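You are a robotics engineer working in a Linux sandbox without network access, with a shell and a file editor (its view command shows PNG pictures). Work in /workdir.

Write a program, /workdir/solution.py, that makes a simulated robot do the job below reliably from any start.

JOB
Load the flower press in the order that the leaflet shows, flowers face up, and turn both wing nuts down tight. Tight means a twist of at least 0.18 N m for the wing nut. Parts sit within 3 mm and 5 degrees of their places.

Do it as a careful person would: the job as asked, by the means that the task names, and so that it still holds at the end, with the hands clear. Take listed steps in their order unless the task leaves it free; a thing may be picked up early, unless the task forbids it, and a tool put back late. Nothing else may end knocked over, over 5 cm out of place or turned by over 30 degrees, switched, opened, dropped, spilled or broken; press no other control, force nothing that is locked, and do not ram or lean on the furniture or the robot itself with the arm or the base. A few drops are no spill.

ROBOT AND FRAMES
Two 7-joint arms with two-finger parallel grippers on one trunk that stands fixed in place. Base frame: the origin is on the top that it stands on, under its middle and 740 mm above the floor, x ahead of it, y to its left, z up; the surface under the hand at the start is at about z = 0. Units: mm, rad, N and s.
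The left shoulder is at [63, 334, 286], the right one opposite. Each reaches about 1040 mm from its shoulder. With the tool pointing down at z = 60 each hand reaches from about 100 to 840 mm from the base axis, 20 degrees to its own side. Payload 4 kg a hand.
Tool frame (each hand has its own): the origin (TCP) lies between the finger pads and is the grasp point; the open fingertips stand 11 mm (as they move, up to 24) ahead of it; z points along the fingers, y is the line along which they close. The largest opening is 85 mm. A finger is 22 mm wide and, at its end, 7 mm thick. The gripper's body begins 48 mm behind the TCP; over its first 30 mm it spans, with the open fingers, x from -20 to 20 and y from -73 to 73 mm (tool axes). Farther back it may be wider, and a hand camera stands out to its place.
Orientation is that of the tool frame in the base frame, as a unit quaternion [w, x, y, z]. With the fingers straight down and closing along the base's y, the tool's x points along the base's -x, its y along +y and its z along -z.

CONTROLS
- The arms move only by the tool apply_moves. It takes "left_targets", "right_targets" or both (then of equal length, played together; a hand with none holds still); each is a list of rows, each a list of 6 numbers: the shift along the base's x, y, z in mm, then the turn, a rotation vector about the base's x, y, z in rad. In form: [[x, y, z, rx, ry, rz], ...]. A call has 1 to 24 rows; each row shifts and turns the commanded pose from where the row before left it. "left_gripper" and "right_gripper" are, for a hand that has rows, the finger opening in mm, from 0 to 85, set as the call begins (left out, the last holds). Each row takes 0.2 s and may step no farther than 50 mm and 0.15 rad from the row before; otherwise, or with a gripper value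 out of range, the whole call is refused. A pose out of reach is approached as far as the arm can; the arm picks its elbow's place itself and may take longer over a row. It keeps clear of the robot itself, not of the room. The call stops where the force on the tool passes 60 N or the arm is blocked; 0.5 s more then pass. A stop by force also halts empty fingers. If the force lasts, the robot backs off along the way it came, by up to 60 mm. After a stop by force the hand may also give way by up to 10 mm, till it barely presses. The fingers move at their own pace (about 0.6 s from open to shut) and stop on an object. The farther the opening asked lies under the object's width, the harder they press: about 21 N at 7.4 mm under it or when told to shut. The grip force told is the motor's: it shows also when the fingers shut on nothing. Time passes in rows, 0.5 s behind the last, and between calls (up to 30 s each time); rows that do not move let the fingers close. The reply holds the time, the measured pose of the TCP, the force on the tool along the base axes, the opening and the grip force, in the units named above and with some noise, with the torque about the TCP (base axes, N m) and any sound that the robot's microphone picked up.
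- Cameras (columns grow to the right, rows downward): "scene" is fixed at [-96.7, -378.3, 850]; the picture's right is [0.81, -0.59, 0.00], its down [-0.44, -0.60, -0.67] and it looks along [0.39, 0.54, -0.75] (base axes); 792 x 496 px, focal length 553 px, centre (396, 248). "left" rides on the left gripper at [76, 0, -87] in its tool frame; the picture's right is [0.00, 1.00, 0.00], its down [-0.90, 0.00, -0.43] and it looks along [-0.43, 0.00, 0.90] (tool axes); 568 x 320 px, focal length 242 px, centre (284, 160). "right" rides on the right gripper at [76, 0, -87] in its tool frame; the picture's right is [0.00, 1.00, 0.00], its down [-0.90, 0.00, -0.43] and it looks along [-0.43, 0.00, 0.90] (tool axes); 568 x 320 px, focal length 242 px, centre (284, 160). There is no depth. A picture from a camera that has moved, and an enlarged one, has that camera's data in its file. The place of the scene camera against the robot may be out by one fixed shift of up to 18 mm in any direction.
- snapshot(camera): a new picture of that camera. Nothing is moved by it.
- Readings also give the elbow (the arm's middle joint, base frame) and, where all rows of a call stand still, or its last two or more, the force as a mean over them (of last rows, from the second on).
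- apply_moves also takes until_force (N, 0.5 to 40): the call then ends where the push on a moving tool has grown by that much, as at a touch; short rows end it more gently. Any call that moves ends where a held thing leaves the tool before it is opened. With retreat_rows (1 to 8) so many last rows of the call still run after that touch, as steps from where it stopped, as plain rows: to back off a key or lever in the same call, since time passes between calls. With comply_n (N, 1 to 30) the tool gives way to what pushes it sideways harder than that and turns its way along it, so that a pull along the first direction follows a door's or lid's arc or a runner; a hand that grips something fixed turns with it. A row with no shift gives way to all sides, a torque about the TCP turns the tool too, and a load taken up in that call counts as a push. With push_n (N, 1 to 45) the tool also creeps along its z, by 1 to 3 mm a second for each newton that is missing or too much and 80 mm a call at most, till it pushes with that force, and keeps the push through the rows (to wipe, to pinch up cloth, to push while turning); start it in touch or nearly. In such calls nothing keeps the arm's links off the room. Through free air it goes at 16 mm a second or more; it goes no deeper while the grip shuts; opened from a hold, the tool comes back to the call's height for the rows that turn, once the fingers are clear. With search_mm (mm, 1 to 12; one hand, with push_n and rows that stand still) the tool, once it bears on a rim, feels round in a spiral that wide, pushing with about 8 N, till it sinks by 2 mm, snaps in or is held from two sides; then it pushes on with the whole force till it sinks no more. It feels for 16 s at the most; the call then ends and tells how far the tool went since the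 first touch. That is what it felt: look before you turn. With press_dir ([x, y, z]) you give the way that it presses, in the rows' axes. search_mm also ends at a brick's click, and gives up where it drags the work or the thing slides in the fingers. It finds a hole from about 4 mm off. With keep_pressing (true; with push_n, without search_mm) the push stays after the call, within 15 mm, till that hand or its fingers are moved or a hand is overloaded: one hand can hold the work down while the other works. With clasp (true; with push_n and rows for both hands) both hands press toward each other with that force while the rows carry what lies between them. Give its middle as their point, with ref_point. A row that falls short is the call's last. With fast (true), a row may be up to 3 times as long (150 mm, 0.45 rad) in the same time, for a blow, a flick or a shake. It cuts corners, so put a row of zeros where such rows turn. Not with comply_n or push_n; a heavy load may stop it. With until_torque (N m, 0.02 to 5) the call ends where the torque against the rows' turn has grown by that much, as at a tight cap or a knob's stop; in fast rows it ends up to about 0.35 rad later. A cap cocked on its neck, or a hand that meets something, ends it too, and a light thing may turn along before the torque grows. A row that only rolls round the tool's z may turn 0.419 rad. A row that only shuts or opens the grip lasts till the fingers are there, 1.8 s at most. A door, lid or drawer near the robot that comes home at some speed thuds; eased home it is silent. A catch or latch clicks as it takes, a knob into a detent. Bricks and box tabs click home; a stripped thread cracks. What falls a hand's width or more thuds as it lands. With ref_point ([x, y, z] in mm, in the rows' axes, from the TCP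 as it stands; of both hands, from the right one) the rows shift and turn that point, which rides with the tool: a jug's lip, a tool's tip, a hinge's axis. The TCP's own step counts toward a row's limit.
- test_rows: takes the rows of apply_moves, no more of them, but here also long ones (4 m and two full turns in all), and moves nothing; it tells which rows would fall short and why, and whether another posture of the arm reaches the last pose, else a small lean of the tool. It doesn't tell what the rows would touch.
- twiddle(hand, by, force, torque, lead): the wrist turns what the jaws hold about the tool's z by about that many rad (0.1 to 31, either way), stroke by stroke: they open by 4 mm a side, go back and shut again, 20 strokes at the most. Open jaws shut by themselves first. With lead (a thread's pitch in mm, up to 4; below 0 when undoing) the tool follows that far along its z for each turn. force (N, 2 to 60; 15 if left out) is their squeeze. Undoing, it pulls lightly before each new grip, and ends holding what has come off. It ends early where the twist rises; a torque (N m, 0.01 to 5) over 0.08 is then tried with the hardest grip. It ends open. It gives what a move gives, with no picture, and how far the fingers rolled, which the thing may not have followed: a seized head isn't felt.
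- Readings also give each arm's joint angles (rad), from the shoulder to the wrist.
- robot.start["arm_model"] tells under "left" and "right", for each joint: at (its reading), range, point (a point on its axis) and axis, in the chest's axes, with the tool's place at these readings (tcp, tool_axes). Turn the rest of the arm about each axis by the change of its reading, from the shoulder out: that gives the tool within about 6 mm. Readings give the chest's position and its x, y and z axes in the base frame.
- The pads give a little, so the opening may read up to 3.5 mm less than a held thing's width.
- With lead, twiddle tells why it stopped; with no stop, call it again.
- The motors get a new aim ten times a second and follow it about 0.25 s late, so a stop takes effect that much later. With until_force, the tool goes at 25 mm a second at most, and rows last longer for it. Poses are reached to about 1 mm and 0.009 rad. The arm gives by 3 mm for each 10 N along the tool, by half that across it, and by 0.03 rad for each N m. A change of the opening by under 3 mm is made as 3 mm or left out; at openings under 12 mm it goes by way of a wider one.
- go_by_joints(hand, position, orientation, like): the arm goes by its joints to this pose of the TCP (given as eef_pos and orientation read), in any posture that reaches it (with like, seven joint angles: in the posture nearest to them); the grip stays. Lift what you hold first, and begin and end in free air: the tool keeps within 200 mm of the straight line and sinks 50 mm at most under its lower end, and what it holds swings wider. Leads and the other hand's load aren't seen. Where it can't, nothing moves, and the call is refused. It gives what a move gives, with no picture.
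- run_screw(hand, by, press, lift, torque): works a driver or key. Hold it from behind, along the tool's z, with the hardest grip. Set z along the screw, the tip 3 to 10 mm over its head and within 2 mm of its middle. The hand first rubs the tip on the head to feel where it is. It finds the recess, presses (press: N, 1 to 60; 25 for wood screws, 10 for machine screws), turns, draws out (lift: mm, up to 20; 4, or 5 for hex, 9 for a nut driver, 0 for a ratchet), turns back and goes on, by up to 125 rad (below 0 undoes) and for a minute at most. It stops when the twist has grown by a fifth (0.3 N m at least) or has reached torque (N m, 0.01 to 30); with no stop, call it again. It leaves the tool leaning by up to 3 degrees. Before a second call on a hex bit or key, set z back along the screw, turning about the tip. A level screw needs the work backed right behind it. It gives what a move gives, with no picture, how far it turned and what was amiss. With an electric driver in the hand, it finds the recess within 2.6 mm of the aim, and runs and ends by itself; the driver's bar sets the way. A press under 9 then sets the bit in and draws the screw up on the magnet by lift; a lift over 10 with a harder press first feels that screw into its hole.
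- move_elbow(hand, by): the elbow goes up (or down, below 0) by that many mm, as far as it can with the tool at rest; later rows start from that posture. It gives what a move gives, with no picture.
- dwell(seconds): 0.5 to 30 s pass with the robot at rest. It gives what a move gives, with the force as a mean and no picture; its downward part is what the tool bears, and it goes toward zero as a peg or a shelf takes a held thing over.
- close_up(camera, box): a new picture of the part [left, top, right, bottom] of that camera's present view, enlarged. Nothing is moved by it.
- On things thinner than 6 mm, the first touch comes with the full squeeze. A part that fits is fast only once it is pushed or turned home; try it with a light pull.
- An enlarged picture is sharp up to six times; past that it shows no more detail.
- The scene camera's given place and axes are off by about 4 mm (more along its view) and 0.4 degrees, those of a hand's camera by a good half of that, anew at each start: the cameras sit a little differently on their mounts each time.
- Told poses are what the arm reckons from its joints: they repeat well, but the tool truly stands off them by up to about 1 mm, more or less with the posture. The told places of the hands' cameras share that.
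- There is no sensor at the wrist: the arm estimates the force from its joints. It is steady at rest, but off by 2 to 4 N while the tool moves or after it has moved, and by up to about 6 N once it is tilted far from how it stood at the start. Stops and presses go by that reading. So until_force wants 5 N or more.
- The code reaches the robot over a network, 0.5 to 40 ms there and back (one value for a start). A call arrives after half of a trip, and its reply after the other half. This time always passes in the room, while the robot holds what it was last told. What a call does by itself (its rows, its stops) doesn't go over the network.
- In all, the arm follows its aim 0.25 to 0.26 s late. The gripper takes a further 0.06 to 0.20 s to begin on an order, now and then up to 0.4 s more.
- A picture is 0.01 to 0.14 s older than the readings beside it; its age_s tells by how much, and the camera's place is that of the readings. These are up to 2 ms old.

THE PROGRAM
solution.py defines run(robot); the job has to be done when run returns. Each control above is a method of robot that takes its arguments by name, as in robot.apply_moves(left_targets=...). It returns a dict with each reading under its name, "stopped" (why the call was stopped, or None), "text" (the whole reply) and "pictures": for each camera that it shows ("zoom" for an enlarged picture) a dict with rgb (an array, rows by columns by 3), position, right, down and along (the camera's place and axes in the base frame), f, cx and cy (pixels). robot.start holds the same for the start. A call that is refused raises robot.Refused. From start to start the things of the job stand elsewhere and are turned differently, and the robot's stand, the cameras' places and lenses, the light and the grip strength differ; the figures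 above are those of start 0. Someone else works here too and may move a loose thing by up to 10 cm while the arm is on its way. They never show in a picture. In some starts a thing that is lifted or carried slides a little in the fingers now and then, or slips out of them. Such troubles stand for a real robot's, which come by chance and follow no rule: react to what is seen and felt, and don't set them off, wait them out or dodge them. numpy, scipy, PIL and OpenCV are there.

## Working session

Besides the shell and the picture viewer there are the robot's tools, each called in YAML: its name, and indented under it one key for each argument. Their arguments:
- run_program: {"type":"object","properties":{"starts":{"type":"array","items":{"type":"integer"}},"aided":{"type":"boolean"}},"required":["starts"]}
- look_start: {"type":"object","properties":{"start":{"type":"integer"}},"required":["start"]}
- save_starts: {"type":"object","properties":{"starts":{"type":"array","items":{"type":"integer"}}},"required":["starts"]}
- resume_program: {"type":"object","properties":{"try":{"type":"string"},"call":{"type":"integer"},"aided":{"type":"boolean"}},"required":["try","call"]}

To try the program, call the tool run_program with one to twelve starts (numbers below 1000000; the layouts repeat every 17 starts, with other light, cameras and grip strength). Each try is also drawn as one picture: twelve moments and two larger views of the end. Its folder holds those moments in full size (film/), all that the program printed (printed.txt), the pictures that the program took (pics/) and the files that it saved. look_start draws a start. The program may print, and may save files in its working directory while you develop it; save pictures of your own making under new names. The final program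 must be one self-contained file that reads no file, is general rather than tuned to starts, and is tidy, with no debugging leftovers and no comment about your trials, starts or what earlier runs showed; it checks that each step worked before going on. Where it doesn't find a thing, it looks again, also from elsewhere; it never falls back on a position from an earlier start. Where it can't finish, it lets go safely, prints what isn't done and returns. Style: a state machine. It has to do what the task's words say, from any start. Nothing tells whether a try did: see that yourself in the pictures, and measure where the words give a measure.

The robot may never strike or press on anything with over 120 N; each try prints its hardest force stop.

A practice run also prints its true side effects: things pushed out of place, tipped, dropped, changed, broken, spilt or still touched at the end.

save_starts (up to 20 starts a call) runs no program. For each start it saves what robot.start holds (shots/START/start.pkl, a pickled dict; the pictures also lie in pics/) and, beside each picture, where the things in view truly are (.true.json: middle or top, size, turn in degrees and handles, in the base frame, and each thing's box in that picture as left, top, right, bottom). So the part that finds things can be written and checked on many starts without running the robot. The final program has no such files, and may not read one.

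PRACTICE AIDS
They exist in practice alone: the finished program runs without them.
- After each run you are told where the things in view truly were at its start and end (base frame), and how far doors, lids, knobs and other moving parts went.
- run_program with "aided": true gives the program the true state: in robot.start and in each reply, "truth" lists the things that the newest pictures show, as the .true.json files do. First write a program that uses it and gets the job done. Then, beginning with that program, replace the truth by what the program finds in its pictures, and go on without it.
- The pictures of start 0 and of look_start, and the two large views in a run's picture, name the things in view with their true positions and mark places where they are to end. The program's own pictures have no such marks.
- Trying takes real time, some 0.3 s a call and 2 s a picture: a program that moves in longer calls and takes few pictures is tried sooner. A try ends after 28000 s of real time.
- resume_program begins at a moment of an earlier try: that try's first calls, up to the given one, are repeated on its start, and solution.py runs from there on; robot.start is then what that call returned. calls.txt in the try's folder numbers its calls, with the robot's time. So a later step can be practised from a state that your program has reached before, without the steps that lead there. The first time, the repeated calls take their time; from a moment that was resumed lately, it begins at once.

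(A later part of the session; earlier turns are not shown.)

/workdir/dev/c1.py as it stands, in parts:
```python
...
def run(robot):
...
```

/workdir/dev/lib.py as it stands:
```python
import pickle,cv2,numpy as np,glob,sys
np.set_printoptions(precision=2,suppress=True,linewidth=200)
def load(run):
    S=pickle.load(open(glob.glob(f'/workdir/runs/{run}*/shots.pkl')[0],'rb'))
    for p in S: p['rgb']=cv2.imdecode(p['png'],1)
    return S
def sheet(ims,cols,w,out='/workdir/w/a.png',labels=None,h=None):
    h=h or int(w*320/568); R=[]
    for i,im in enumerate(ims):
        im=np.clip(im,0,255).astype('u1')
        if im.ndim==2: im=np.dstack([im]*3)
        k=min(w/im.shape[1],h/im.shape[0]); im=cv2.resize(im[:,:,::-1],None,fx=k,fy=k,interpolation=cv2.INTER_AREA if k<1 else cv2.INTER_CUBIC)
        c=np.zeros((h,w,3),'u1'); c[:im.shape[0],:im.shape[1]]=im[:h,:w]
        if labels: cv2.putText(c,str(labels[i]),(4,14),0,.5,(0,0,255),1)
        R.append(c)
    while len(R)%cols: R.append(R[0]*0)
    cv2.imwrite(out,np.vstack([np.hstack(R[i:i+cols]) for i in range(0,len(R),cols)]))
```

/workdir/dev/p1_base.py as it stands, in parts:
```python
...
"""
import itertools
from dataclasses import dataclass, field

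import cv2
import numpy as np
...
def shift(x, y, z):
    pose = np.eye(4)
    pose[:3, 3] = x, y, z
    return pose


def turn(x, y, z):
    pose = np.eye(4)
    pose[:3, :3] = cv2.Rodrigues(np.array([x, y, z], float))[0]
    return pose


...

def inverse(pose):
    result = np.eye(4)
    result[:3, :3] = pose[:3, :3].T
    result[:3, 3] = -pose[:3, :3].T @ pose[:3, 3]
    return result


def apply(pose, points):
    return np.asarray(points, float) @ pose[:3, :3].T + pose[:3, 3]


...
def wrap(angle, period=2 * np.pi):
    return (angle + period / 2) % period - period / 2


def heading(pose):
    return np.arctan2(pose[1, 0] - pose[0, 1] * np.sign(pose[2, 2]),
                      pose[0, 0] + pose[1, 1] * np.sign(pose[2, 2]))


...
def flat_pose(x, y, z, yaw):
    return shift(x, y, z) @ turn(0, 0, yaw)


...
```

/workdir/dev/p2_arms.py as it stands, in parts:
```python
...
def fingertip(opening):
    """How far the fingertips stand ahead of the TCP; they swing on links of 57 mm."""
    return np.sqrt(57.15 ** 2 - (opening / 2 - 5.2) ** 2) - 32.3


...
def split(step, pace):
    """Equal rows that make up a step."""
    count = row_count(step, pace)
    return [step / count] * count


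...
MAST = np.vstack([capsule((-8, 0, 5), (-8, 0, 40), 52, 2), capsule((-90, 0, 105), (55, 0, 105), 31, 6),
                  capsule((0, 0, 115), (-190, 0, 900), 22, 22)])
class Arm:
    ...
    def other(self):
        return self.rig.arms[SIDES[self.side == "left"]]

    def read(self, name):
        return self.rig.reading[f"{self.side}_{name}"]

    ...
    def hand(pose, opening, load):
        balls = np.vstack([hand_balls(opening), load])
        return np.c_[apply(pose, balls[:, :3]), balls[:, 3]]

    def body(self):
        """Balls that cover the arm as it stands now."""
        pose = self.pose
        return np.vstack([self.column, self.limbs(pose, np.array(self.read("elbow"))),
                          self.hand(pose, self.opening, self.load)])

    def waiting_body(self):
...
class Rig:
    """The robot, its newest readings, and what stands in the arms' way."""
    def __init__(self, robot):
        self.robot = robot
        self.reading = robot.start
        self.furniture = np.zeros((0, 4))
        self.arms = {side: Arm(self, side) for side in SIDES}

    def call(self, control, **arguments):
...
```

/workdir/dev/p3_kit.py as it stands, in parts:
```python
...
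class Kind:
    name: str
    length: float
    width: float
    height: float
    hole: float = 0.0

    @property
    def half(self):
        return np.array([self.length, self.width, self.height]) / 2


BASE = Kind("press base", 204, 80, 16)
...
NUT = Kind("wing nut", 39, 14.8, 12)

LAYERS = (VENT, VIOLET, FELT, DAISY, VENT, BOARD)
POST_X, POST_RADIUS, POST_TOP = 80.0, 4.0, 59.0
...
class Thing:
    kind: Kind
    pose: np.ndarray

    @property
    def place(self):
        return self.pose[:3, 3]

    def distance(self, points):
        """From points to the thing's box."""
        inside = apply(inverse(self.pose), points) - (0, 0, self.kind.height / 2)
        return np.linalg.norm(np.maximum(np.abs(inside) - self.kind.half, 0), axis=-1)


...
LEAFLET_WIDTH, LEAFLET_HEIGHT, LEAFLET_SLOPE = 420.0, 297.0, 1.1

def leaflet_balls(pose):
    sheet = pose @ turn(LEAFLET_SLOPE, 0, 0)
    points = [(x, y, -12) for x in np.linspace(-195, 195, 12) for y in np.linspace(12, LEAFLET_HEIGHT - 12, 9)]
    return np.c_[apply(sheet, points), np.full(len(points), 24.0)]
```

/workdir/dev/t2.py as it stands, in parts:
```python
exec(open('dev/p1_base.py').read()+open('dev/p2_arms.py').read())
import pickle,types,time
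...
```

View /workdir/w/a.png

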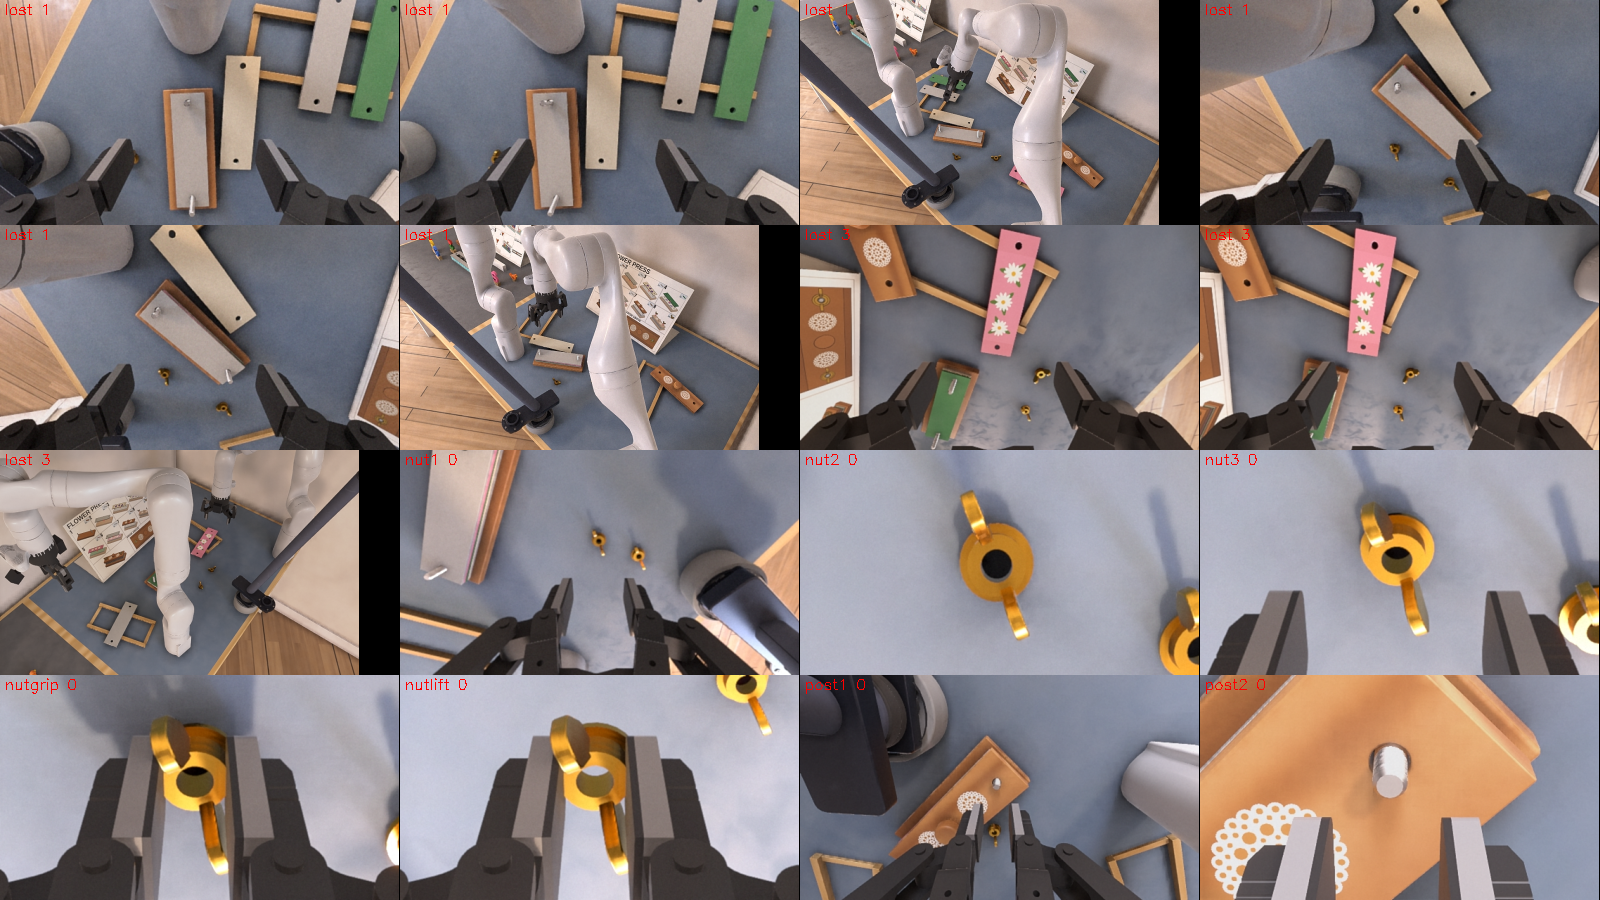

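```bash
cd /workdir && cat > dev/p4_views.py <<'E'


# ---------------------------------------------------------------------------------------------
# Pictures
# ---------------------------------------------------------------------------------------------

TABLE = (30.0, -480.0, 740.0, 590.0)


def on_table(points):
    return np.all((points[..., :2] > TABLE[:2]) & (points[..., :2] < TABLE[2:]), axis=-1)


def finger_solids(opening):
    """Corner points of convex solids that cover the fingers, in the tool frame."""
    pad, tip = opening / 2, fingertip(opening)
    sections = [[(11.8, pad - 1, tip + 1), (11.8, pad + 8.5, tip + 1), (11.8, pad - 1, tip - 40)],
                [(9, pad + 4, tip - 4), (9, pad + 16, tip - 9), (15, pad + 26, tip - 40), (15, pad, tip - 38)],
                [(20, pad - 1, tip - 42), (15, pad + 28, tip - 38), (20, 76, -65), (20, 0, -70)],
                [(24, 0, -47), (24, 40, -47), (24, 40, -70), (24, 0, -70)]]
    return [np.array([(way * x, side * y, z) for x, y, z in section for way in (-1, 1)])
            for section in sections for side in (-1, 1)]


class View:
    """A picture, the pose of its camera, and the pixels that the robot hides."""

    def __init__(self, picture, rig, arm=None):
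        self.arm, self.focal = arm, picture["f"]
        self.centre = np.array([picture["cx"], picture["cy"]]) - 0.5
        self.rgb = np.asarray(picture["rgb"], np.float32)
        self.size = np.array(self.rgb.shape[1::-1])
        self.told = shift(*picture["position"])
        self.told[:3, :3] = np.c_[picture["right"], picture["down"], picture["along"]]
        self.tool = arm.pose if arm else None
        self.free = self.mask(np.vstack([MAST] + [each.body(each is not arm) for each in rig.arms.values()]))
        if arm:
            for solid in finger_solids(arm.opening):
                self.hide(apply(self.tool, solid))

    @property
    def pose(self):
        return self.tool @ self.arm.mount if self.arm else self.told

    def project(self, points, pose=None):
        seen = apply(inverse(self.pose if pose is None else pose), points)
        return seen[..., :2] / np.maximum(seen[..., 2:], 1.0) * self.focal + self.centre

    def rays(self, stride):
        """Unit directions of every so many pixels."""
        columns, rows = np.meshgrid(*(np.arange(stride / 2 - 0.5, size, stride) for size in self.size))
        rays = np.dstack([columns - self.centre[0], rows - self.centre[1], np.full(rows.shape, self.focal)])
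        return rays @ self.pose[:3, :3].T / np.linalg.norm(rays, axis=2, keepdims=True)

    def mask(self, balls):
        way = balls[:, :3] - self.pose[:3, 3]
        tangent = np.sum(way ** 2, axis=1) - (balls[:, 3] + 4) ** 2
        hidden = np.any(self.rays(4) @ way[tangent > 0].T > np.sqrt(tangent[tangent > 0]), axis=2)
        return cv2.resize(np.uint8(~hidden), self.size.tolist(), interpolation=cv2.INTER_NEAREST)

    def hide(self, solid):
        """Take the picture of a convex solid out of the usable pixels."""
        outline = cv2.convexHull(np.int32(np.clip(self.project(solid), -9000, 9000).round()))
        cv2.fillConvexPoly(self.free, outline, 0)

    @staticmethod
    def sample(image, pixels):
        flat = np.float32(pixels).reshape(-1, pixels.shape[-2], 2)
        return cv2.remap(image, flat, None, cv2.INTER_LINEAR).reshape(pixels.shape[:-1] + image.shape[2:])

    def shows(self, pixels):
        return self.sample(self.free * 255, pixels) > 250

    @cached_property
    def tones(self):
        """Logarithms of red over green, of blue over green and of green, each less that of the table's mat."""
        logs = np.log(cv2.GaussianBlur(self.rgb, (0, 0), 0.6) + 8)
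        tones = np.dstack([logs[..., 0] - logs[..., 1], logs[..., 2] - logs[..., 1], logs[..., 1]])
        rays, eye = self.rays(4), self.pose[:3, 3]
        ground = eye - rays * eye[2] / np.minimum(rays[..., 2:], -0.01)
        rows, columns = rays.shape[:2]
        usable = on_table(ground) & (self.free[1::4, 1::4][:rows, :columns] > 0)
        mat = tones[1::4, 1::4][:rows, :columns][usable]
        mat = mat[(mat[:, 1] - mat[:, 0] > 0.05) & (np.abs(mat[:, 0] + mat[:, 1]) < 0.22)]
        return tones - np.median(mat, axis=0) if len(mat) > 50 else tones - (-0.1, 0.13, 4.8)
E
python3 - <<'E'
s=open('dev/p1_base.py').read()
s=s.replace('from dataclasses import dataclass, field\n','from dataclasses import dataclass\nfrom functools import cached_property\n')
open('dev/p1_base.py','w').write(s)
s=open('dev/p2_arms.py').read()
s=s.replace('''    def body(self):
        """Balls that cover the arm as it stands now."""
        pose = self.pose
        return np.vstack([self.column, self.limbs(pose, np.array(self.read("elbow"))),
                          self.hand(pose, self.opening, self.load)])
''','''    def body(self, with_hand=True):
        """Balls that cover the arm as it stands now."""
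        limbs = np.vstack([self.column, self.limbs(self.pose, np.array(self.read("elbow")))])
        return np.vstack([limbs, self.hand(self.pose, self.opening, self.load)]) if with_hand else limbs[:-4]
''')
open('dev/p2_arms.py','w').write(s)
E
cat > dev/off.py <<'E'
exec(open('/workdir/dev/lib.py').read())
import os,types,time,json
exec(compile(''.join(open(f).read() for f in sorted(glob.glob('/workdir/dev/p[1-6]_*.py'))),'parts','exec'))
RUNS=['014_start9','014_start4']+['015_start%d'%i for i in(0,12,1000,15,2,7,16,5)]
KINDS={k.name:k for k in LAYERS+(BASE,NUT)}
def exact(run): return run+'/../'+run
def open_run(run):
    S=pickle.load(open(f'/workdir/runs/{run}/shots.pkl','rb')); n=int(run.split('start')[1])
    rig=Rig(types.SimpleNamespace(start=pickle.load(open(f'/workdir/shots/{n if os.path.exists(f"/workdir/shots/{n}") else n%17}/start.pkl','rb'))))
    return S,rig
def view(p,rig):
    p['rgb']=cv2.imdecode(p['png'],1); rig.reading=p['state']
    v=View(p,rig,rig.arms.get(p['cam'])); v.tag=p['tag']; v.truth=p['truth']; del p['rgb']; return v
def things(truth):
    out=[]
    for t in truth or []:
        if t['name'] in KINDS:
            th=Thing(KINDS[t['name']],flat_pose(*t['centre'][:2],t['centre'][2]-t['size'][2]/2-(.5 if t['size'][2]%2 else 0),np.radians(t['yaw']))); th.tilt=t['tilt']; out.append(th)
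    return out
E
python3 - <<'E'
exec(open('dev/off.py').read())
ims=[];L=[]
for run,tags in(('015_start0',('survey','look1 1','lifted 0','nut1 0','nutlift 0')),('015_start15',('survey','beside 2','post1 0','post2 0','calib'))):
    S,rig=open_run(run)
    for p in S:
        if p['tag'] in tags and len(ims)<16 and (p['tag'] not in L[-2:] or p['tag']=='survey'):
            v=view(p,rig); im=v.rgb.copy()*1.0; im=255*(im/255)**.6; e=cv2.Canny(v.free*255,50,100)>0; im[cv2.dilate(e.astype('u1'),np.ones((2,2)))>0]=(255,0,0); ims.append(im);L.append(p['tag'])
sheet(ims,4,400,labels=L)
E
```

```text
(no output)
```

View /workdir/w/a.png

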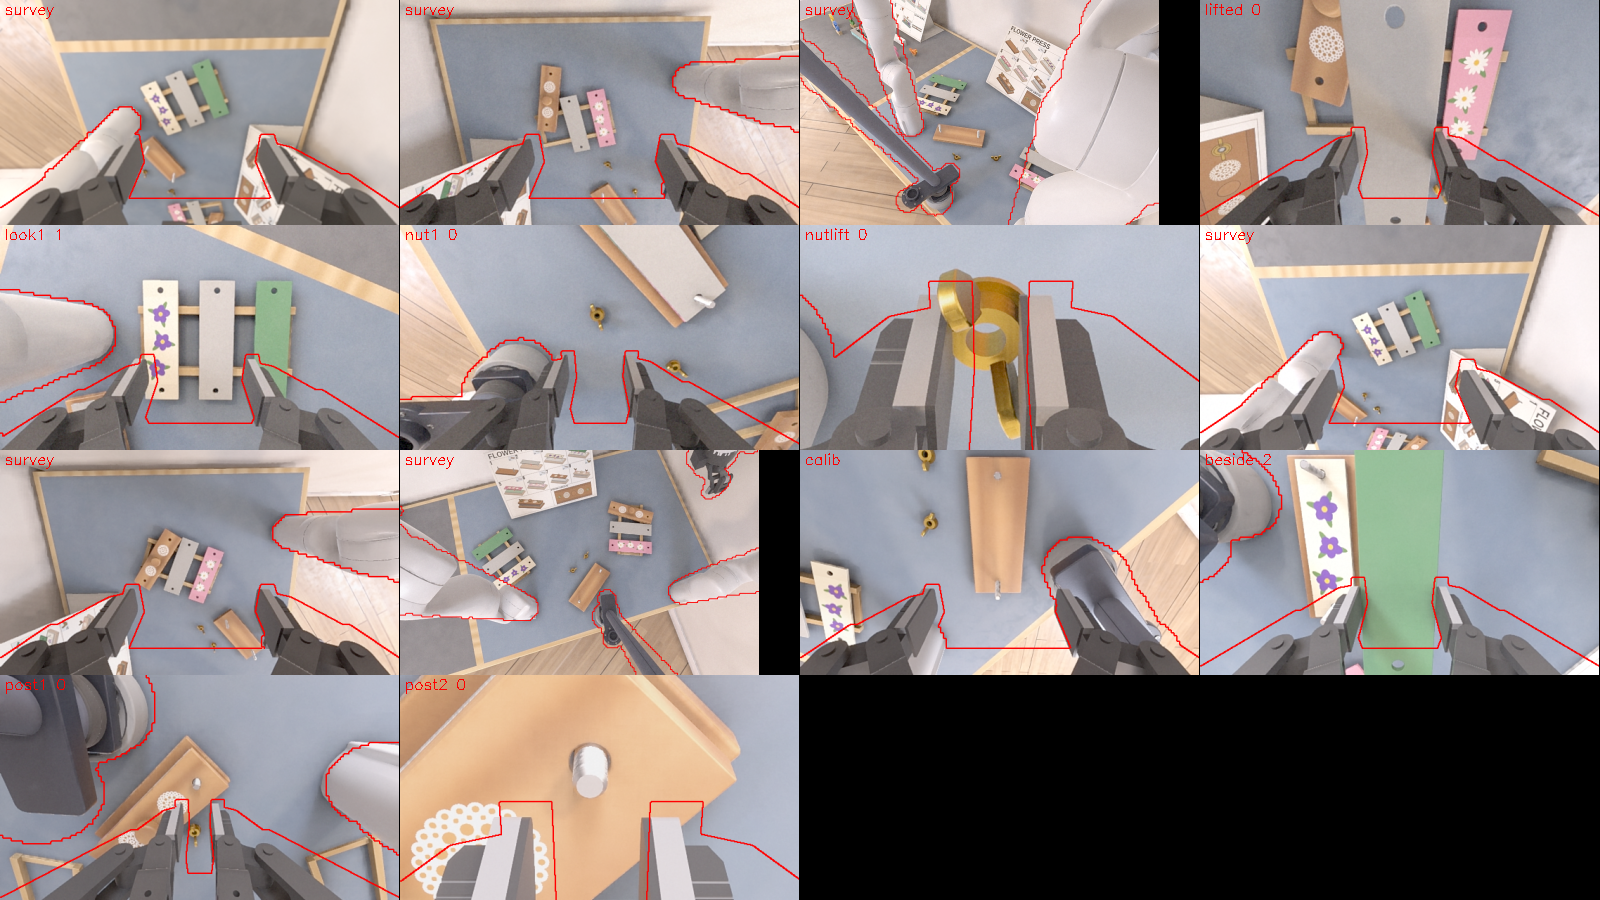

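```bash
cd /workdir && python3 - <<'E'
s=open('dev/p4_views.py').read()
a=s.index('    sections = ['); b=s.index('    return [np.array([(way')
s=s[:a]+'''    sections = [[(11.5, pad - 0.5, tip), (11.5, pad + 8, tip), (11.5, pad - 0.5, tip - 39)],
                [(9, pad + 4, tip - 4), (9, pad + 15, tip - 9), (13, pad + 23, tip - 40), (13, pad, tip - 38)],
                [(18, pad - 1, tip - 43), (13, pad + 25, tip - 38), (18, 72, -65), (18, 12, -70)],
                [(17, 0, -49), (17, 40, -49), (17, 40, -70), (17, 0, -70)]]
'''+s[b:]
open('dev/p4_views.py','w').write(s)
E
python3 - <<'E'
exec(open('dev/off.py').read())
import collections
C=collections.defaultdict(list)
for run in RUNS:
    S,rig=open_run(run)
    for p in S:
        if p['tag'].split()[0] not in('survey','look1','look2','look3','calib','lifted'): continue
        v=view(p,rig); T=things(p['truth'])
        for t in T:
            if t.tilt>1 or t.kind is NUT or (t.place[2]>15 and p['tag'][:4]!='lift') : continue
            if t.kind is BASE and p['tag'] not in('survey','calib'): continue
            if t.kind is BASE and p['state']['clock']>60: continue
            if p['tag'][:4]=='lift' and t.place[2]<80: continue
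            pts=[(x,y,t.kind.height) for x in(-72,-68,68,72) for y in(-14,-10,10,14)]
            u=v.project(apply(t.pose,pts)); ok=v.shows(u)
            if ok.sum()<8: continue
            C[t.kind.name].append((run,p['cam'],p['tag'],np.median(v.sample(v.tones,u)[ok],0),np.median(v.sample(v.rgb,u)[ok],0)))
pickle.dump(dict(C),open('w/col.pkl','wb'))
im=np.full((700,1500,3),255,'u1')
col={'press base':(0,80,200),'top board':(0,0,120),'vent card':(120,120,120),'violet blotter':(200,0,150),'felt pad':(0,160,0),'daisy blotter':(180,100,255)}
for k,L in C.items():
    A=np.array([l[3] for l in L if l[1]!='scene']); print(k,len(A),np.percentile(A,[0,5,50,95,100],axis=0).T.round(2).tolist())
    for l in L:
        a,b,g=l[3]; r=6 if l[1]=='scene' else 2
        cv2.circle(im,(int(300+a*400),int(100-b*450)),r,col[k],1); cv2.circle(im,(int(1400+(b-a)*350),int(450-g*350)),r,col[k],1)
cv2.circle(im,(300,100),5,(0,0,0),-1);cv2.circle(im,(1400,450),5,(0,0,0),-1)
cv2.imwrite('w/a.png',im)
E
```

```text
press base 60 [[0.31, 0.41, 0.44, 0.47, 0.47], [-0.54, -0.54, -0.5, -0.45, -0.31], [-0.2, -0.12, -0.01, 0.06, 0.18]]
violet blotter 78 [[0.01, 0.04, 0.12, 0.17, 0.17], [-0.29, -0.28, -0.23, -0.17, -0.14], [0.41, 0.47, 0.59, 0.68, 0.75]]
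felt pad 119 [[-0.29, -0.28, -0.26, -0.24, -0.23], [-0.51, -0.49, -0.47, -0.45, -0.43], [-0.08, 0.01, 0.11, 0.2, 0.24]]
vent card 239 [[0.1, 0.11, 0.13, 0.15, 0.16], [-0.23, -0.19, -0.16, -0.14, -0.12], [0.15, 0.25, 0.36, 0.42, 0.53]]
daisy blotter 129 [[0.3, 0.46, 0.52, 0.55, 0.56], [-0.02, -0.01, 0.01, 0.03, 0.05], [-0.03, 0.1, 0.19, 0.28, 0.31]]
top board 36 [[0.37, 0.43, 0.44, 0.46, 0.47], [-0.55, -0.55, -0.53, -0.5, -0.34], [-0.16, -0.08, 0.02, 0.11, 0.17]]
```

View /workdir/w/a.png

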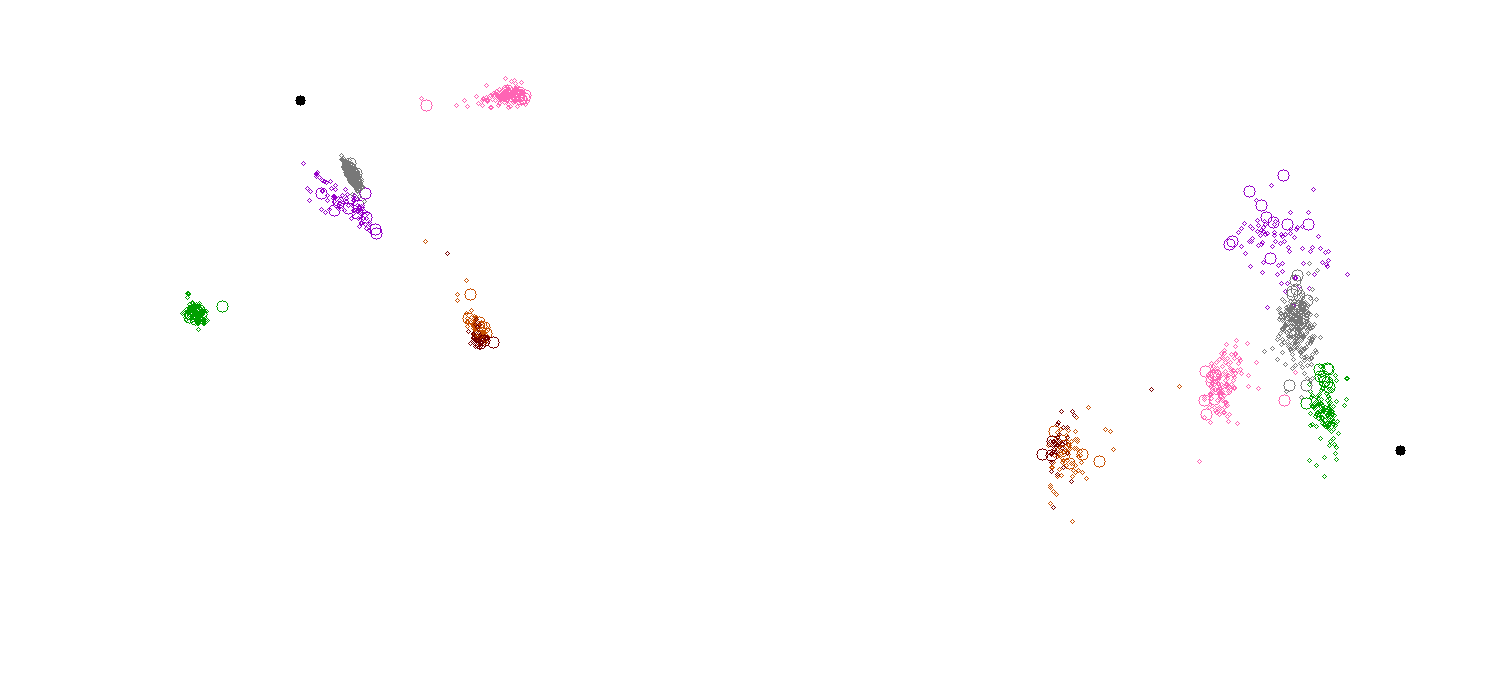

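```bash
cd /workdir && python3 - <<'E'
exec(open('dev/off.py').read())
R=[];Vv=[];G=[];Gz=[]
for run in RUNS:
    S,rig=open_run(run)
    for p in S:
        tg=p['tag'].split()[0]
        if tg not in('look2','nut1','nut3'): continue
        v=view(p,rig); T=v.tones[v.free>0]
        if tg=='look2':
            Vv.append(T[(T[:,1]>.2)&(T[:,0]>.1)])
            for t in p['truth']:
                if t['name']=='slatted rest' and p['tag'] in('look2 4','look2 5'):
                    P=flat_pose(*t['centre'][:2],12,np.radians(t['yaw'])); u=v.project(apply(P,[(x,y,0) for x in(-50,50) for y in range(-110,111,10)])); X=v.sample(v.tones,u)[v.shows(u)]; R.append(X[(X[:,1]<-.3)&(X[:,0]>.15)&(X[:,2]>.1)])
        else:
            for t in things(p['truth']):
                if t.kind is NUT:
                    u=v.project(apply(t.pose,[(x,y,8) for x in np.arange(-10,10.) for y in np.arange(-9,9.)])); X=v.sample(v.tones,u)[v.shows(u)]; (G if tg=='nut1' else Gz).append(X[X[:,1]<-.3])
for n,X in(('rail',R),('violet',Vv),('gold',G),('goldzoom',Gz)):
    X=np.vstack(X);print(n,len(X),np.percentile(X,[5,25,50,75,95],axis=0).T.round(2).tolist())
E
```

```text
rail 462 [[0.25, 0.28, 0.3, 0.32, 0.34], [-0.54, -0.5, -0.48, -0.43, -0.37], [0.14, 0.23, 0.28, 0.36, 0.46]]
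violet 11948 [[0.3, 0.46, 0.51, 0.53, 0.56], [0.27, 0.52, 0.65, 0.7, 0.73], [-0.73, -0.6, -0.52, -0.46, -0.21]]
gold 10275 [[0.26, 0.35, 0.38, 0.42, 0.52], [-1.37, -1.07, -0.96, -0.78, -0.41], [-1.41, -0.66, -0.33, -0.15, 0.07]]
goldzoom 5070 [[0.19, 0.32, 0.36, 0.4, 0.55], [-1.6, -1.2, -1.09, -0.83, -0.46], [-0.96, -0.62, -0.12, 0.01, 0.16]]
```

```bash
cd /workdir && python3 - <<'E'
s=open('dev/p4_views.py').read()
s=s.replace('''def on_table(''','''# The middle and the spread of each colour's tones (see View.tones).
COLOURS = {"mat": ((0.0, 0.0, -0.1), (0.07, 0.07, 0.45)),
           "pale": ((0.11, -0.18, 0.45), (0.06, 0.07, 0.28)),
           "green": ((-0.26, -0.47, 0.05), (0.10, 0.13, 0.40)),
           "pink": ((0.48, 0.01, 0.12), (0.12, 0.09, 0.35)),
           "violet": ((0.45, 0.55, -0.5), (0.15, 0.20, 0.35)),
           "orange": ((0.45, -0.52, -0.1), (0.07, 0.10, 0.30)),
           "beech": ((0.28, -0.46, 0.3), (0.05, 0.10, 0.18)),
           "gold": ((0.37, -1.05, -0.3), (0.13, 0.27, 0.55))}


def on_table(''')
s+='''
    @cached_property
    def labels(self):
        """The number of each pixel's nearest colour, or -1 where none is near."""
        distances = np.array([np.sum(((self.tones - np.float32(middle)) / np.float32(spread)) ** 2, axis=2)
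                              for middle, spread in COLOURS.values()])
        return np.where(distances.min(axis=0) < 14, distances.argmin(axis=0), -1)

    def colour(self, name):
        return np.float32(self.labels == list(COLOURS).index(name))

    def without(self, *solids):
        """The same picture, less what these solids hide."""
        view = copy.copy(self)
        view.free = self.free.copy()
        for solid in solids:
            view.hide(solid)
        return view
'''
s=s.replace("return tones - np.median(mat, axis=0) if len(mat) > 50 else tones - (-0.1, 0.13, 4.8)","return tones - np.float32(np.median(mat, axis=0) if len(mat) > 50 else (-0.1, 0.13, 4.8))")
open('dev/p4_views.py','w').write(s)
s=open('dev/p1_base.py').read().replace('import itertools\n','import copy\nimport itertools\n'); open('dev/p1_base.py','w').write(s)
E
cat >> dev/off.py <<'E'
PAL=np.array([(70,90,130),(230,230,230),(0,180,0),(255,100,180),(130,0,255),(200,90,0),(240,220,120),(255,255,0),(0,0,0)])
def labelpic(v): return PAL[v.labels]*(0.35+.65*v.free[...,None])
E
python3 - <<'E'
exec(open('dev/off.py').read())
ims=[];L=[]
for run,tags in(('015_start1000',('survey','look2 1','beside 5','post2 0')),('014_start9',('survey','nut3 0','nutlift 0')),('015_start2',('survey','look2 5')),('015_start15',('post2 0',))):
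    S,rig=open_run(run)
    for p in S:
        if p['tag'] in tags and len(ims)<24 and (p['tag'] not in L[-2:] or p['cam']=='scene'):
            v=view(p,rig); ims+=[v.rgb,labelpic(v)];L+=[p['tag'],'']
sheet(ims,4,400,labels=L)
E
```

```text
(no output)
```

View /workdir/w/a.png

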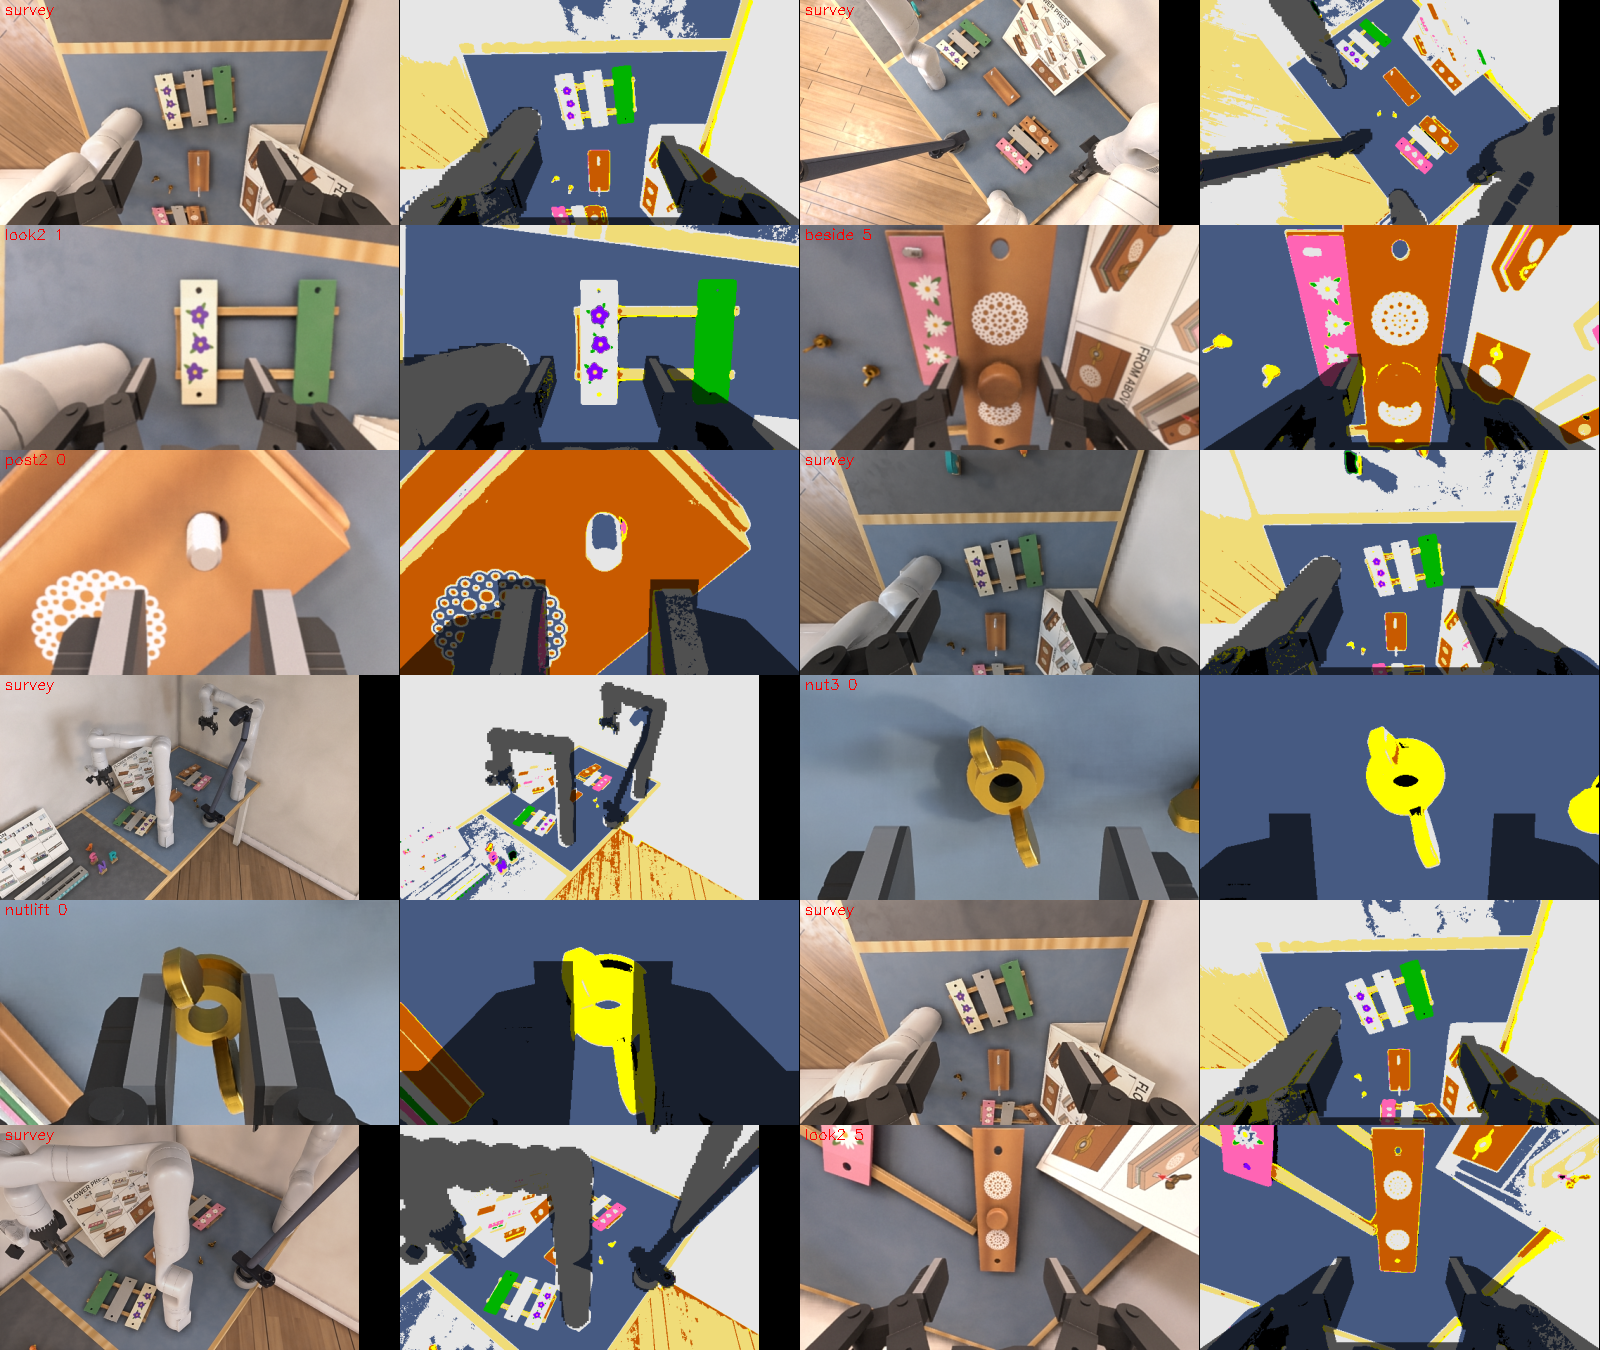

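```bash
cd /workdir && python3 - <<'E'
exec(open('dev/off.py').read())
for run in RUNS:
    S,rig=open_run(run); M={}
    for p in S[::2]+S[1:2]:
        v=view(p,rig); logs=np.log(cv2.GaussianBlur(v.rgb,(0,0),.6)+8)[0,0]; m=np.array([logs[0]-logs[1],logs[2]-logs[1],logs[1]])-v.tones[0,0]
        M.setdefault(p['cam'],[]).append(m)
    print(run,*['%s %s %s'%(k[0],np.median(m,0),np.ptp(m,axis=0)) for k,m in M.items()])
E
```

```text
014_start9 l [-0.11  0.12  4.69] [0.03 0.03 0.35] s [-0.08  0.11  4.53] [0.   0.   0.02] r [-0.04  0.09  4.63] [0.03 0.03 0.33]
014_start4 l [-0.06  0.1   4.73] [0. 0. 0.] s [-0.04  0.09  4.68] [0. 0. 0.] r [-0.08  0.12  4.78] [0.03 0.03 0.54]
015_start0 l [-0.04  0.07  4.84] [0.01 0.02 0.27] s [-0.04  0.11  4.7 ] [0.   0.   0.01] r [-0.04  0.1   4.79] [0.03 0.04 0.56]
015_start12 l [0.   0.1  4.66] [0.02 0.03 0.46] s [-0.    0.1   4.78] [0. 0. 0.] r [-0.01  0.09  4.92] [0.02 0.04 0.45]
015_start1000 l [-0.01  0.05  4.82] [0.02 0.02 0.29] s [-0.04  0.05  4.91] [0. 0. 0.] r [-0.01  0.06  4.88] [0.01 0.01 0.42]
015_start15 l [-0.07  0.14  4.9 ] [0.03 0.03 0.37] s [-0.05  0.13  4.63] [0. 0. 0.] r [-0.04  0.12  4.83] [0.05 0.04 0.41]
015_start2 l [-0.02  0.06  4.89] [0.02 0.02 0.33] s [-0.03  0.08  4.54] [0. 0. 0.] r [-0.01  0.07  4.94] [0.02 0.02 0.56]
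015_start7 l [-0.    0.08  4.66] [0.02 0.03 0.46] s [-0.01  0.1   4.74] [0. 0. 0.] r [-0.02  0.1   4.74] [0.02 0.02 0.66]
015_start16 l [-0.07  0.11  4.71] [0.03 0.04 0.6 ] s [-0.04  0.12  4.51] [0. 0. 0.] r [-0.04  0.11  4.78] [0.03 0.03 0.69]
015_start5 l [-0.05  0.07  4.62] [0.02 0.03 0.35] s [-0.04  0.07  4.74] [0. 0. 0.] r [-0.04  0.06  4.86] [0.03 0.02 0.76]
```

```bash
cd /workdir && python3 - <<'E'
s=open('dev/p4_views.py').read()
a=s.index('    @cached_property\n    def tones'); b=s.index('    def without')
s=s[:a]+'''    def measure_tones(self, memory):
        """Logarithms of red over green, of blue over green and of green, each less that of the table's mat."""
        logs = np.log(cv2.GaussianBlur(self.rgb, (0, 0), 0.6) + 8)
        tones = np.dstack([logs[..., 0] - logs[..., 1], logs[..., 2] - logs[..., 1], logs[..., 1]])
        rays, eye = self.rays(4), self.pose[:3, 3]
        pixels = self.project(eye + rays * 100)
        usable = on_table(eye - rays * eye[2] / np.minimum(rays[..., 2:], -0.01)) & self.shows(pixels)
        table = self.sample(tones, pixels)[usable]
        if self.arm not in memory and len(table) > 200:
            by_blueness = table[np.argsort(table[:, 1] - table[:, 0])]
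            memory[self.arm] = np.median(by_blueness[int(0.6 * len(table)):int(0.9 * len(table))], axis=0)
        usual = memory.get(self.arm, np.float32([-0.04, 0.1, 4.8]))
        mat = table[np.all(np.abs(table - usual) < (0.06, 0.06, 0.6), axis=1)]
        return tones - (np.median(mat, axis=0) if len(mat) > 200 else usual)

    def name_colours(self):
        """The number of each pixel's nearest colour, or NO_COLOUR."""
        distances = np.array([np.sum(((self.tones - np.float32(middle)) / np.float32(spread)) ** 2, axis=2)
                              for middle, spread in COLOURS.values()])
        labels = np.where(distances.min(axis=0) < 14, distances.argmin(axis=0), NO_COLOUR)
        labels[self.rgb[..., :2].min(axis=2) > 245] = LABEL["pale"]
        return labels.astype(np.int8)

    def colours_at(self, points):
        """The colour's number at each point, or UNSEEN."""
        pixels = np.rint(self.project(points)).astype(np.int32)
        inside = np.all((pixels >= 0) & (pixels < self.size), axis=-1)
        columns, rows = np.moveaxis(pixels * inside[..., None], -1, 0)
        return np.where(inside & (self.free[rows, columns] > 0), self.labels[rows, columns], UNSEEN)

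'''+s[b:]
s=s.replace('''                self.hide(apply(self.tool, solid))
''','''                self.hide(apply(self.tool, solid))
        self.tones = self.measure_tones(rig.mat_tones)
        self.labels = self.name_colours()
''')
s=s.replace('''(0.13, 0.27, 0.55))}
''','''(0.13, 0.27, 0.55))}
LABEL = {name: number for number, name in enumerate(COLOURS)}
NO_COLOUR, UNSEEN = -1, -2
''')
s=s.replace("(see View.tones)","(see View.measure_tones)")
open('dev/p4_views.py','w').write(s)
s=open('dev/p2_arms.py').read()
s=s.replace("        self.furniture = np.zeros((0, 4))\n","        self.furniture = np.zeros((0, 4))\n        self.mat_tones = {}\n")
open('dev/p2_arms.py','w').write(s)
s=open('dev/p1_base.py').read().replace('from functools import cached_property\n','')
s=s.replace('''def inverse(''','''def grid(*axes):
    """All points that these coordinates make."""
    return np.array(list(itertools.product(*axes)), float)


def inverse(''')
open('dev/p1_base.py','w').write(s)
s=open('dev/p3_kit.py').read()
s=s.replace("    hole: float = 0.0\n","    hole: float\n    colour: str\n    marks: str = \"\"\n")
a=s.index('BASE = '); b=s.index('LAYERS =')
s=s[:a]+'''BASE = Kind("press base", 204, 80, 16, 0, "orange")
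VENT = Kind("vent card", 190, 54, 4, 5.5, "pale")
VIOLET = Kind("violet blotter", 190, 54, 4, 5.5, "pale", "violet")
FELT = Kind("felt pad", 190, 54, 4, 5.5, "green")
DAISY = Kind("daisy blotter", 190, 54, 4, 5.5, "pink", "pale")
BOARD = Kind("top board", 204, 58, 12, 5.0, "orange", "pale")
NUT = Kind("wing nut", 39, 14.8, 12, 4.3, "gold")

'''+s[b:]
s=s.replace('''    pose: np.ndarray

''','''    pose: np.ndarray
    face_up: bool = True

''')
s=s.replace('''    def distance(self''','''    def solid(self, margin=0.0):
        """The corners of the thing's box."""
        corners = grid(*[(-half - margin, half + margin) for half in self.kind.half])
        return apply(self.pose, corners + (0, 0, self.kind.height / 2))

    def distance(self''')
a=s.index('def leaflet_balls')
s=s[:a]+'''def on_leaflet(across, up, depth=(0,)):
    """Points of the sheet, in the leaflet's frame."""
    return apply(turn(LEAFLET_SLOPE, 0, 0), grid(across, up, depth))


def leaflet_balls(pose):
    points = on_leaflet(np.linspace(-195, 195, 12), np.linspace(12, LEAFLET_HEIGHT - 12, 9), (-8,))
    return np.c_[apply(pose, points), np.full(len(points), 26.0)]


def leaflet_solid(pose):
    sheet = on_leaflet((-LEAFLET_WIDTH / 2 - 8, LEAFLET_WIDTH / 2 + 8), (0, LEAFLET_HEIGHT))
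    return apply(pose, np.vstack([sheet, sheet * (1, 1.4, 0)]))
'''
open('dev/p3_kit.py','w').write(s)
E
cat > dev/p5_find.py <<'E'


# ---------------------------------------------------------------------------------------------
# Finding things by their colours. A pattern is a list of (points, colour, whether it is wanted).
# ---------------------------------------------------------------------------------------------

def border(kind, margin, height):
    """Points along a part's outline, a margin outside it."""
    length, width = kind.half[:2] + margin
    return np.vstack([grid(np.linspace(-length, length, 9), (-width, width), (height,)),
                      grid((-length, length), np.linspace(-0.6 * width, 0.6 * width, 4), (height,))])


def part_pattern(kind):
    return [(np.vstack([border(kind, -4, kind.height), border(kind, -9, kind.height)]), kind.colour, True),
            (border(kind, 7, kind.height), kind.colour, False)]


def press_pattern(top, height):
    """The base, with the upper face of its topmost layer at this height."""
    if top is BASE:
        return part_pattern(BASE)
    rim = [] if top is BOARD else [(border(BASE, -3, BASE.height), "orange", True)]
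    return rim + [(np.vstack([border(top, -4, height), border(top, -9, height)]), top.colour, True),
                  (border(BASE, 9, BASE.height), "orange", False)]


def leaflet_pattern():
    edge = np.linspace(-200, 200, 17)
    return [(on_leaflet(edge, (9,)), "pale", True), (grid(edge, (-12,), (0,)), "pale", False),
            (on_leaflet((-202, 202), (10, 40, 80, 130, 190)), "pale", True),
            (on_leaflet((-224, 224), (2, 10, 18)), "pale", False)]


def likeness(views, pattern, places, height):
    """From 0 to 1, how well the pictures show a pattern at each of the places (x, y, yaw)."""
    cos, sin = np.cos(places[:, 2:]), np.sin(places[:, 2:])
    score = np.ones(len(places))
    for points, colour, wanted in pattern:
        x, y, z = points.T
        world = np.dstack([places[:, :1] + cos * x - sin * y, places[:, 1:2] + sin * x + cos * y,
                           np.broadcast_to(z + height, (len(places), len(z)))])
        labels = np.hstack([view.colours_at(world) for view in views])
        seen = np.sum(labels != UNSEEN, axis=1)
        right = np.sum(labels == LABEL[colour], axis=1)
        right = right if wanted else seen - right
        score *= right / np.maximum(seen, (0.7 if wanted else 0.5) * len(points))
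    return score


def search(views, pattern, seeds, yaws, height, count):
    """The best few distinct matches of a pattern, as (likeness, pose)."""
    places = np.c_[np.repeat(seeds, len(yaws), axis=0), np.tile(yaws, len(seeds))]
    scores, found = likeness(views, pattern, places, height), []
    for _ in range(count if len(places) else 0):
        if scores.max() < 0.2:
            break
        place = places[scores.argmax()]
        scores[np.linalg.norm(places[:, :2] - place[:2], axis=1) < 40] = 0
        for size in (4.0, 2.0, 1.0):
            near = place + grid(*[range(-2, 3)] * 3) * (size, size, size / 100)
            local = likeness(views, pattern, near, height)
            place = near[local > local.max() - 0.02].mean(axis=0)
        found.append((local.max(), flat_pose(place[0], place[1], height, place[2])))
    return sorted(found, key=lambda match: -match[0])


def seeds_of(view, colour, height, around=None, radius=200.0):
    """Places on the table with a good share of a colour about them."""
    xs, ys = np.arange(TABLE[0], TABLE[2], 8.0), np.arange(TABLE[1], TABLE[3], 8.0)
    points = np.dstack(np.meshgrid(xs, ys, [height], indexing="ij"))
    share = cv2.blur(np.float32(view.colours_at(points) == LABEL[colour]), (7, 7))
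    near = True if around is None else np.linalg.norm(points[..., :2] - around[:2], axis=2) < radius
    return points[(share > 0.25) & near][:, :2]


HALF_TURN = np.arange(0, np.pi, np.pi / 24)
MIDDLE = grid(np.linspace(-60, 60, 25), (-9, -4, 4, 9), (0,))


def find_leaflet(views):
    seeds = grid(np.arange(300, TABLE[2], 16), np.arange(TABLE[1], TABLE[3], 30))
    matches = search(views, leaflet_pattern(), seeds, np.arange(-2.5, -0.6, 0.08), 0.0, 8)
    return matches[0][1] if matches and matches[0][0] > 0.4 else None


def find_press(view, top, height, around=None):
    """The best match of the press, as (likeness, pose)."""
    seeds = seeds_of(view, top.colour, height, around)
    return (search([view], press_pattern(top, height), seeds, HALF_TURN, 0.0, 3) + [(0.0, None)])[0]


def marked(view, kind, pose):
    """Whether the middle of a part shows the marks that this kind has on its face."""
    labels = view.colours_at(apply(pose, MIDDLE + (0, 0, kind.height)))
    return np.sum(labels == LABEL[kind.marks]) > 0.1 * max(np.sum(labels != UNSEEN), 30)


def find_layers(view, around=None, height=10.0):
    """The cards and the top board that a picture shows, as (likeness, thing)."""
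    found = []
    for kind in (VENT, FELT, DAISY, BOARD):
        seeds = seeds_of(view, kind.colour, height + kind.height, around)
        for score, pose in search([view], part_pattern(kind), seeds, HALF_TURN, height, 5 if kind is VENT else 3):
            thing = Thing(VIOLET if kind is VENT and marked(view, VIOLET, pose) else kind, pose)
            thing.face_up = not thing.kind.marks or marked(view, thing.kind, pose)
            if score > 0.45 and all(other.distance(thing.place) > 12 for _, other in found if other.kind.colour == kind.colour):
                found.append((score, thing))
    return found
E
cat > dev/t4.py <<'E'
exec(open('/workdir/dev/off.py').read())
for run in RUNS:
    S,rig=open_run(run); V=[view(p,rig) for p in S[:3]]; t0=time.time()
    tr={}
    for v in V:
        for t in v.truth: tr[t['name'],tuple(t['centre'])]=t
    T=things(tr.values()); L=find_leaflet(V); t=[t for t in tr.values() if t['name']=='flower press leaflet'][0]
    LT=flat_pose(*t['centre'][:2],0,np.radians(t['yaw']))@shift(0,-96,0)
    print(run,'leaflet',None if L is None else (inverse(LT)@L)[:2,3],'%.3f'%wrap(heading(L)-heading(LT)),'%.1fs'%(time.time()-t0))
    for v in V:
        v=v.without(leaflet_solid(L)); t0=time.time(); s,P=find_press(v,BASE,16); out=[]
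        for s,th in ([(s,Thing(BASE,P))] if P is not None else [])+find_layers(v):
            o=min(T,key=lambda o:np.linalg.norm(o.place[:2]-th.place[:2])); d=np.linalg.norm(o.place[:2]-th.place[:2])
            out.append('%s%s%s:%.2f/%d'%('' if o.kind is th.kind and d<30 else '!!',th.kind.name[:3],'' if th.face_up else '_',s,d))
        print('   ',v.arm.side[0] if v.arm else 's',*out,'%.1fs'%(time.time()-t0))
E
python3 dev/t4.py
```

```text
Traceback (most recent call last):
  File "/workdir/dev/t4.py", line 7, in <module>
    T=things(tr.values()); L=find_leaflet(V); t=[t for t in tr.values() if t['name']=='flower press leaflet'][0]
                                                ~~~~~~~~~~~~~~~~~~~~~~~~~~~~~~~~~~~~~~~~~~~~~~~~~~~~~~~~~~~~~^^^
IndexError: list index out of range
```

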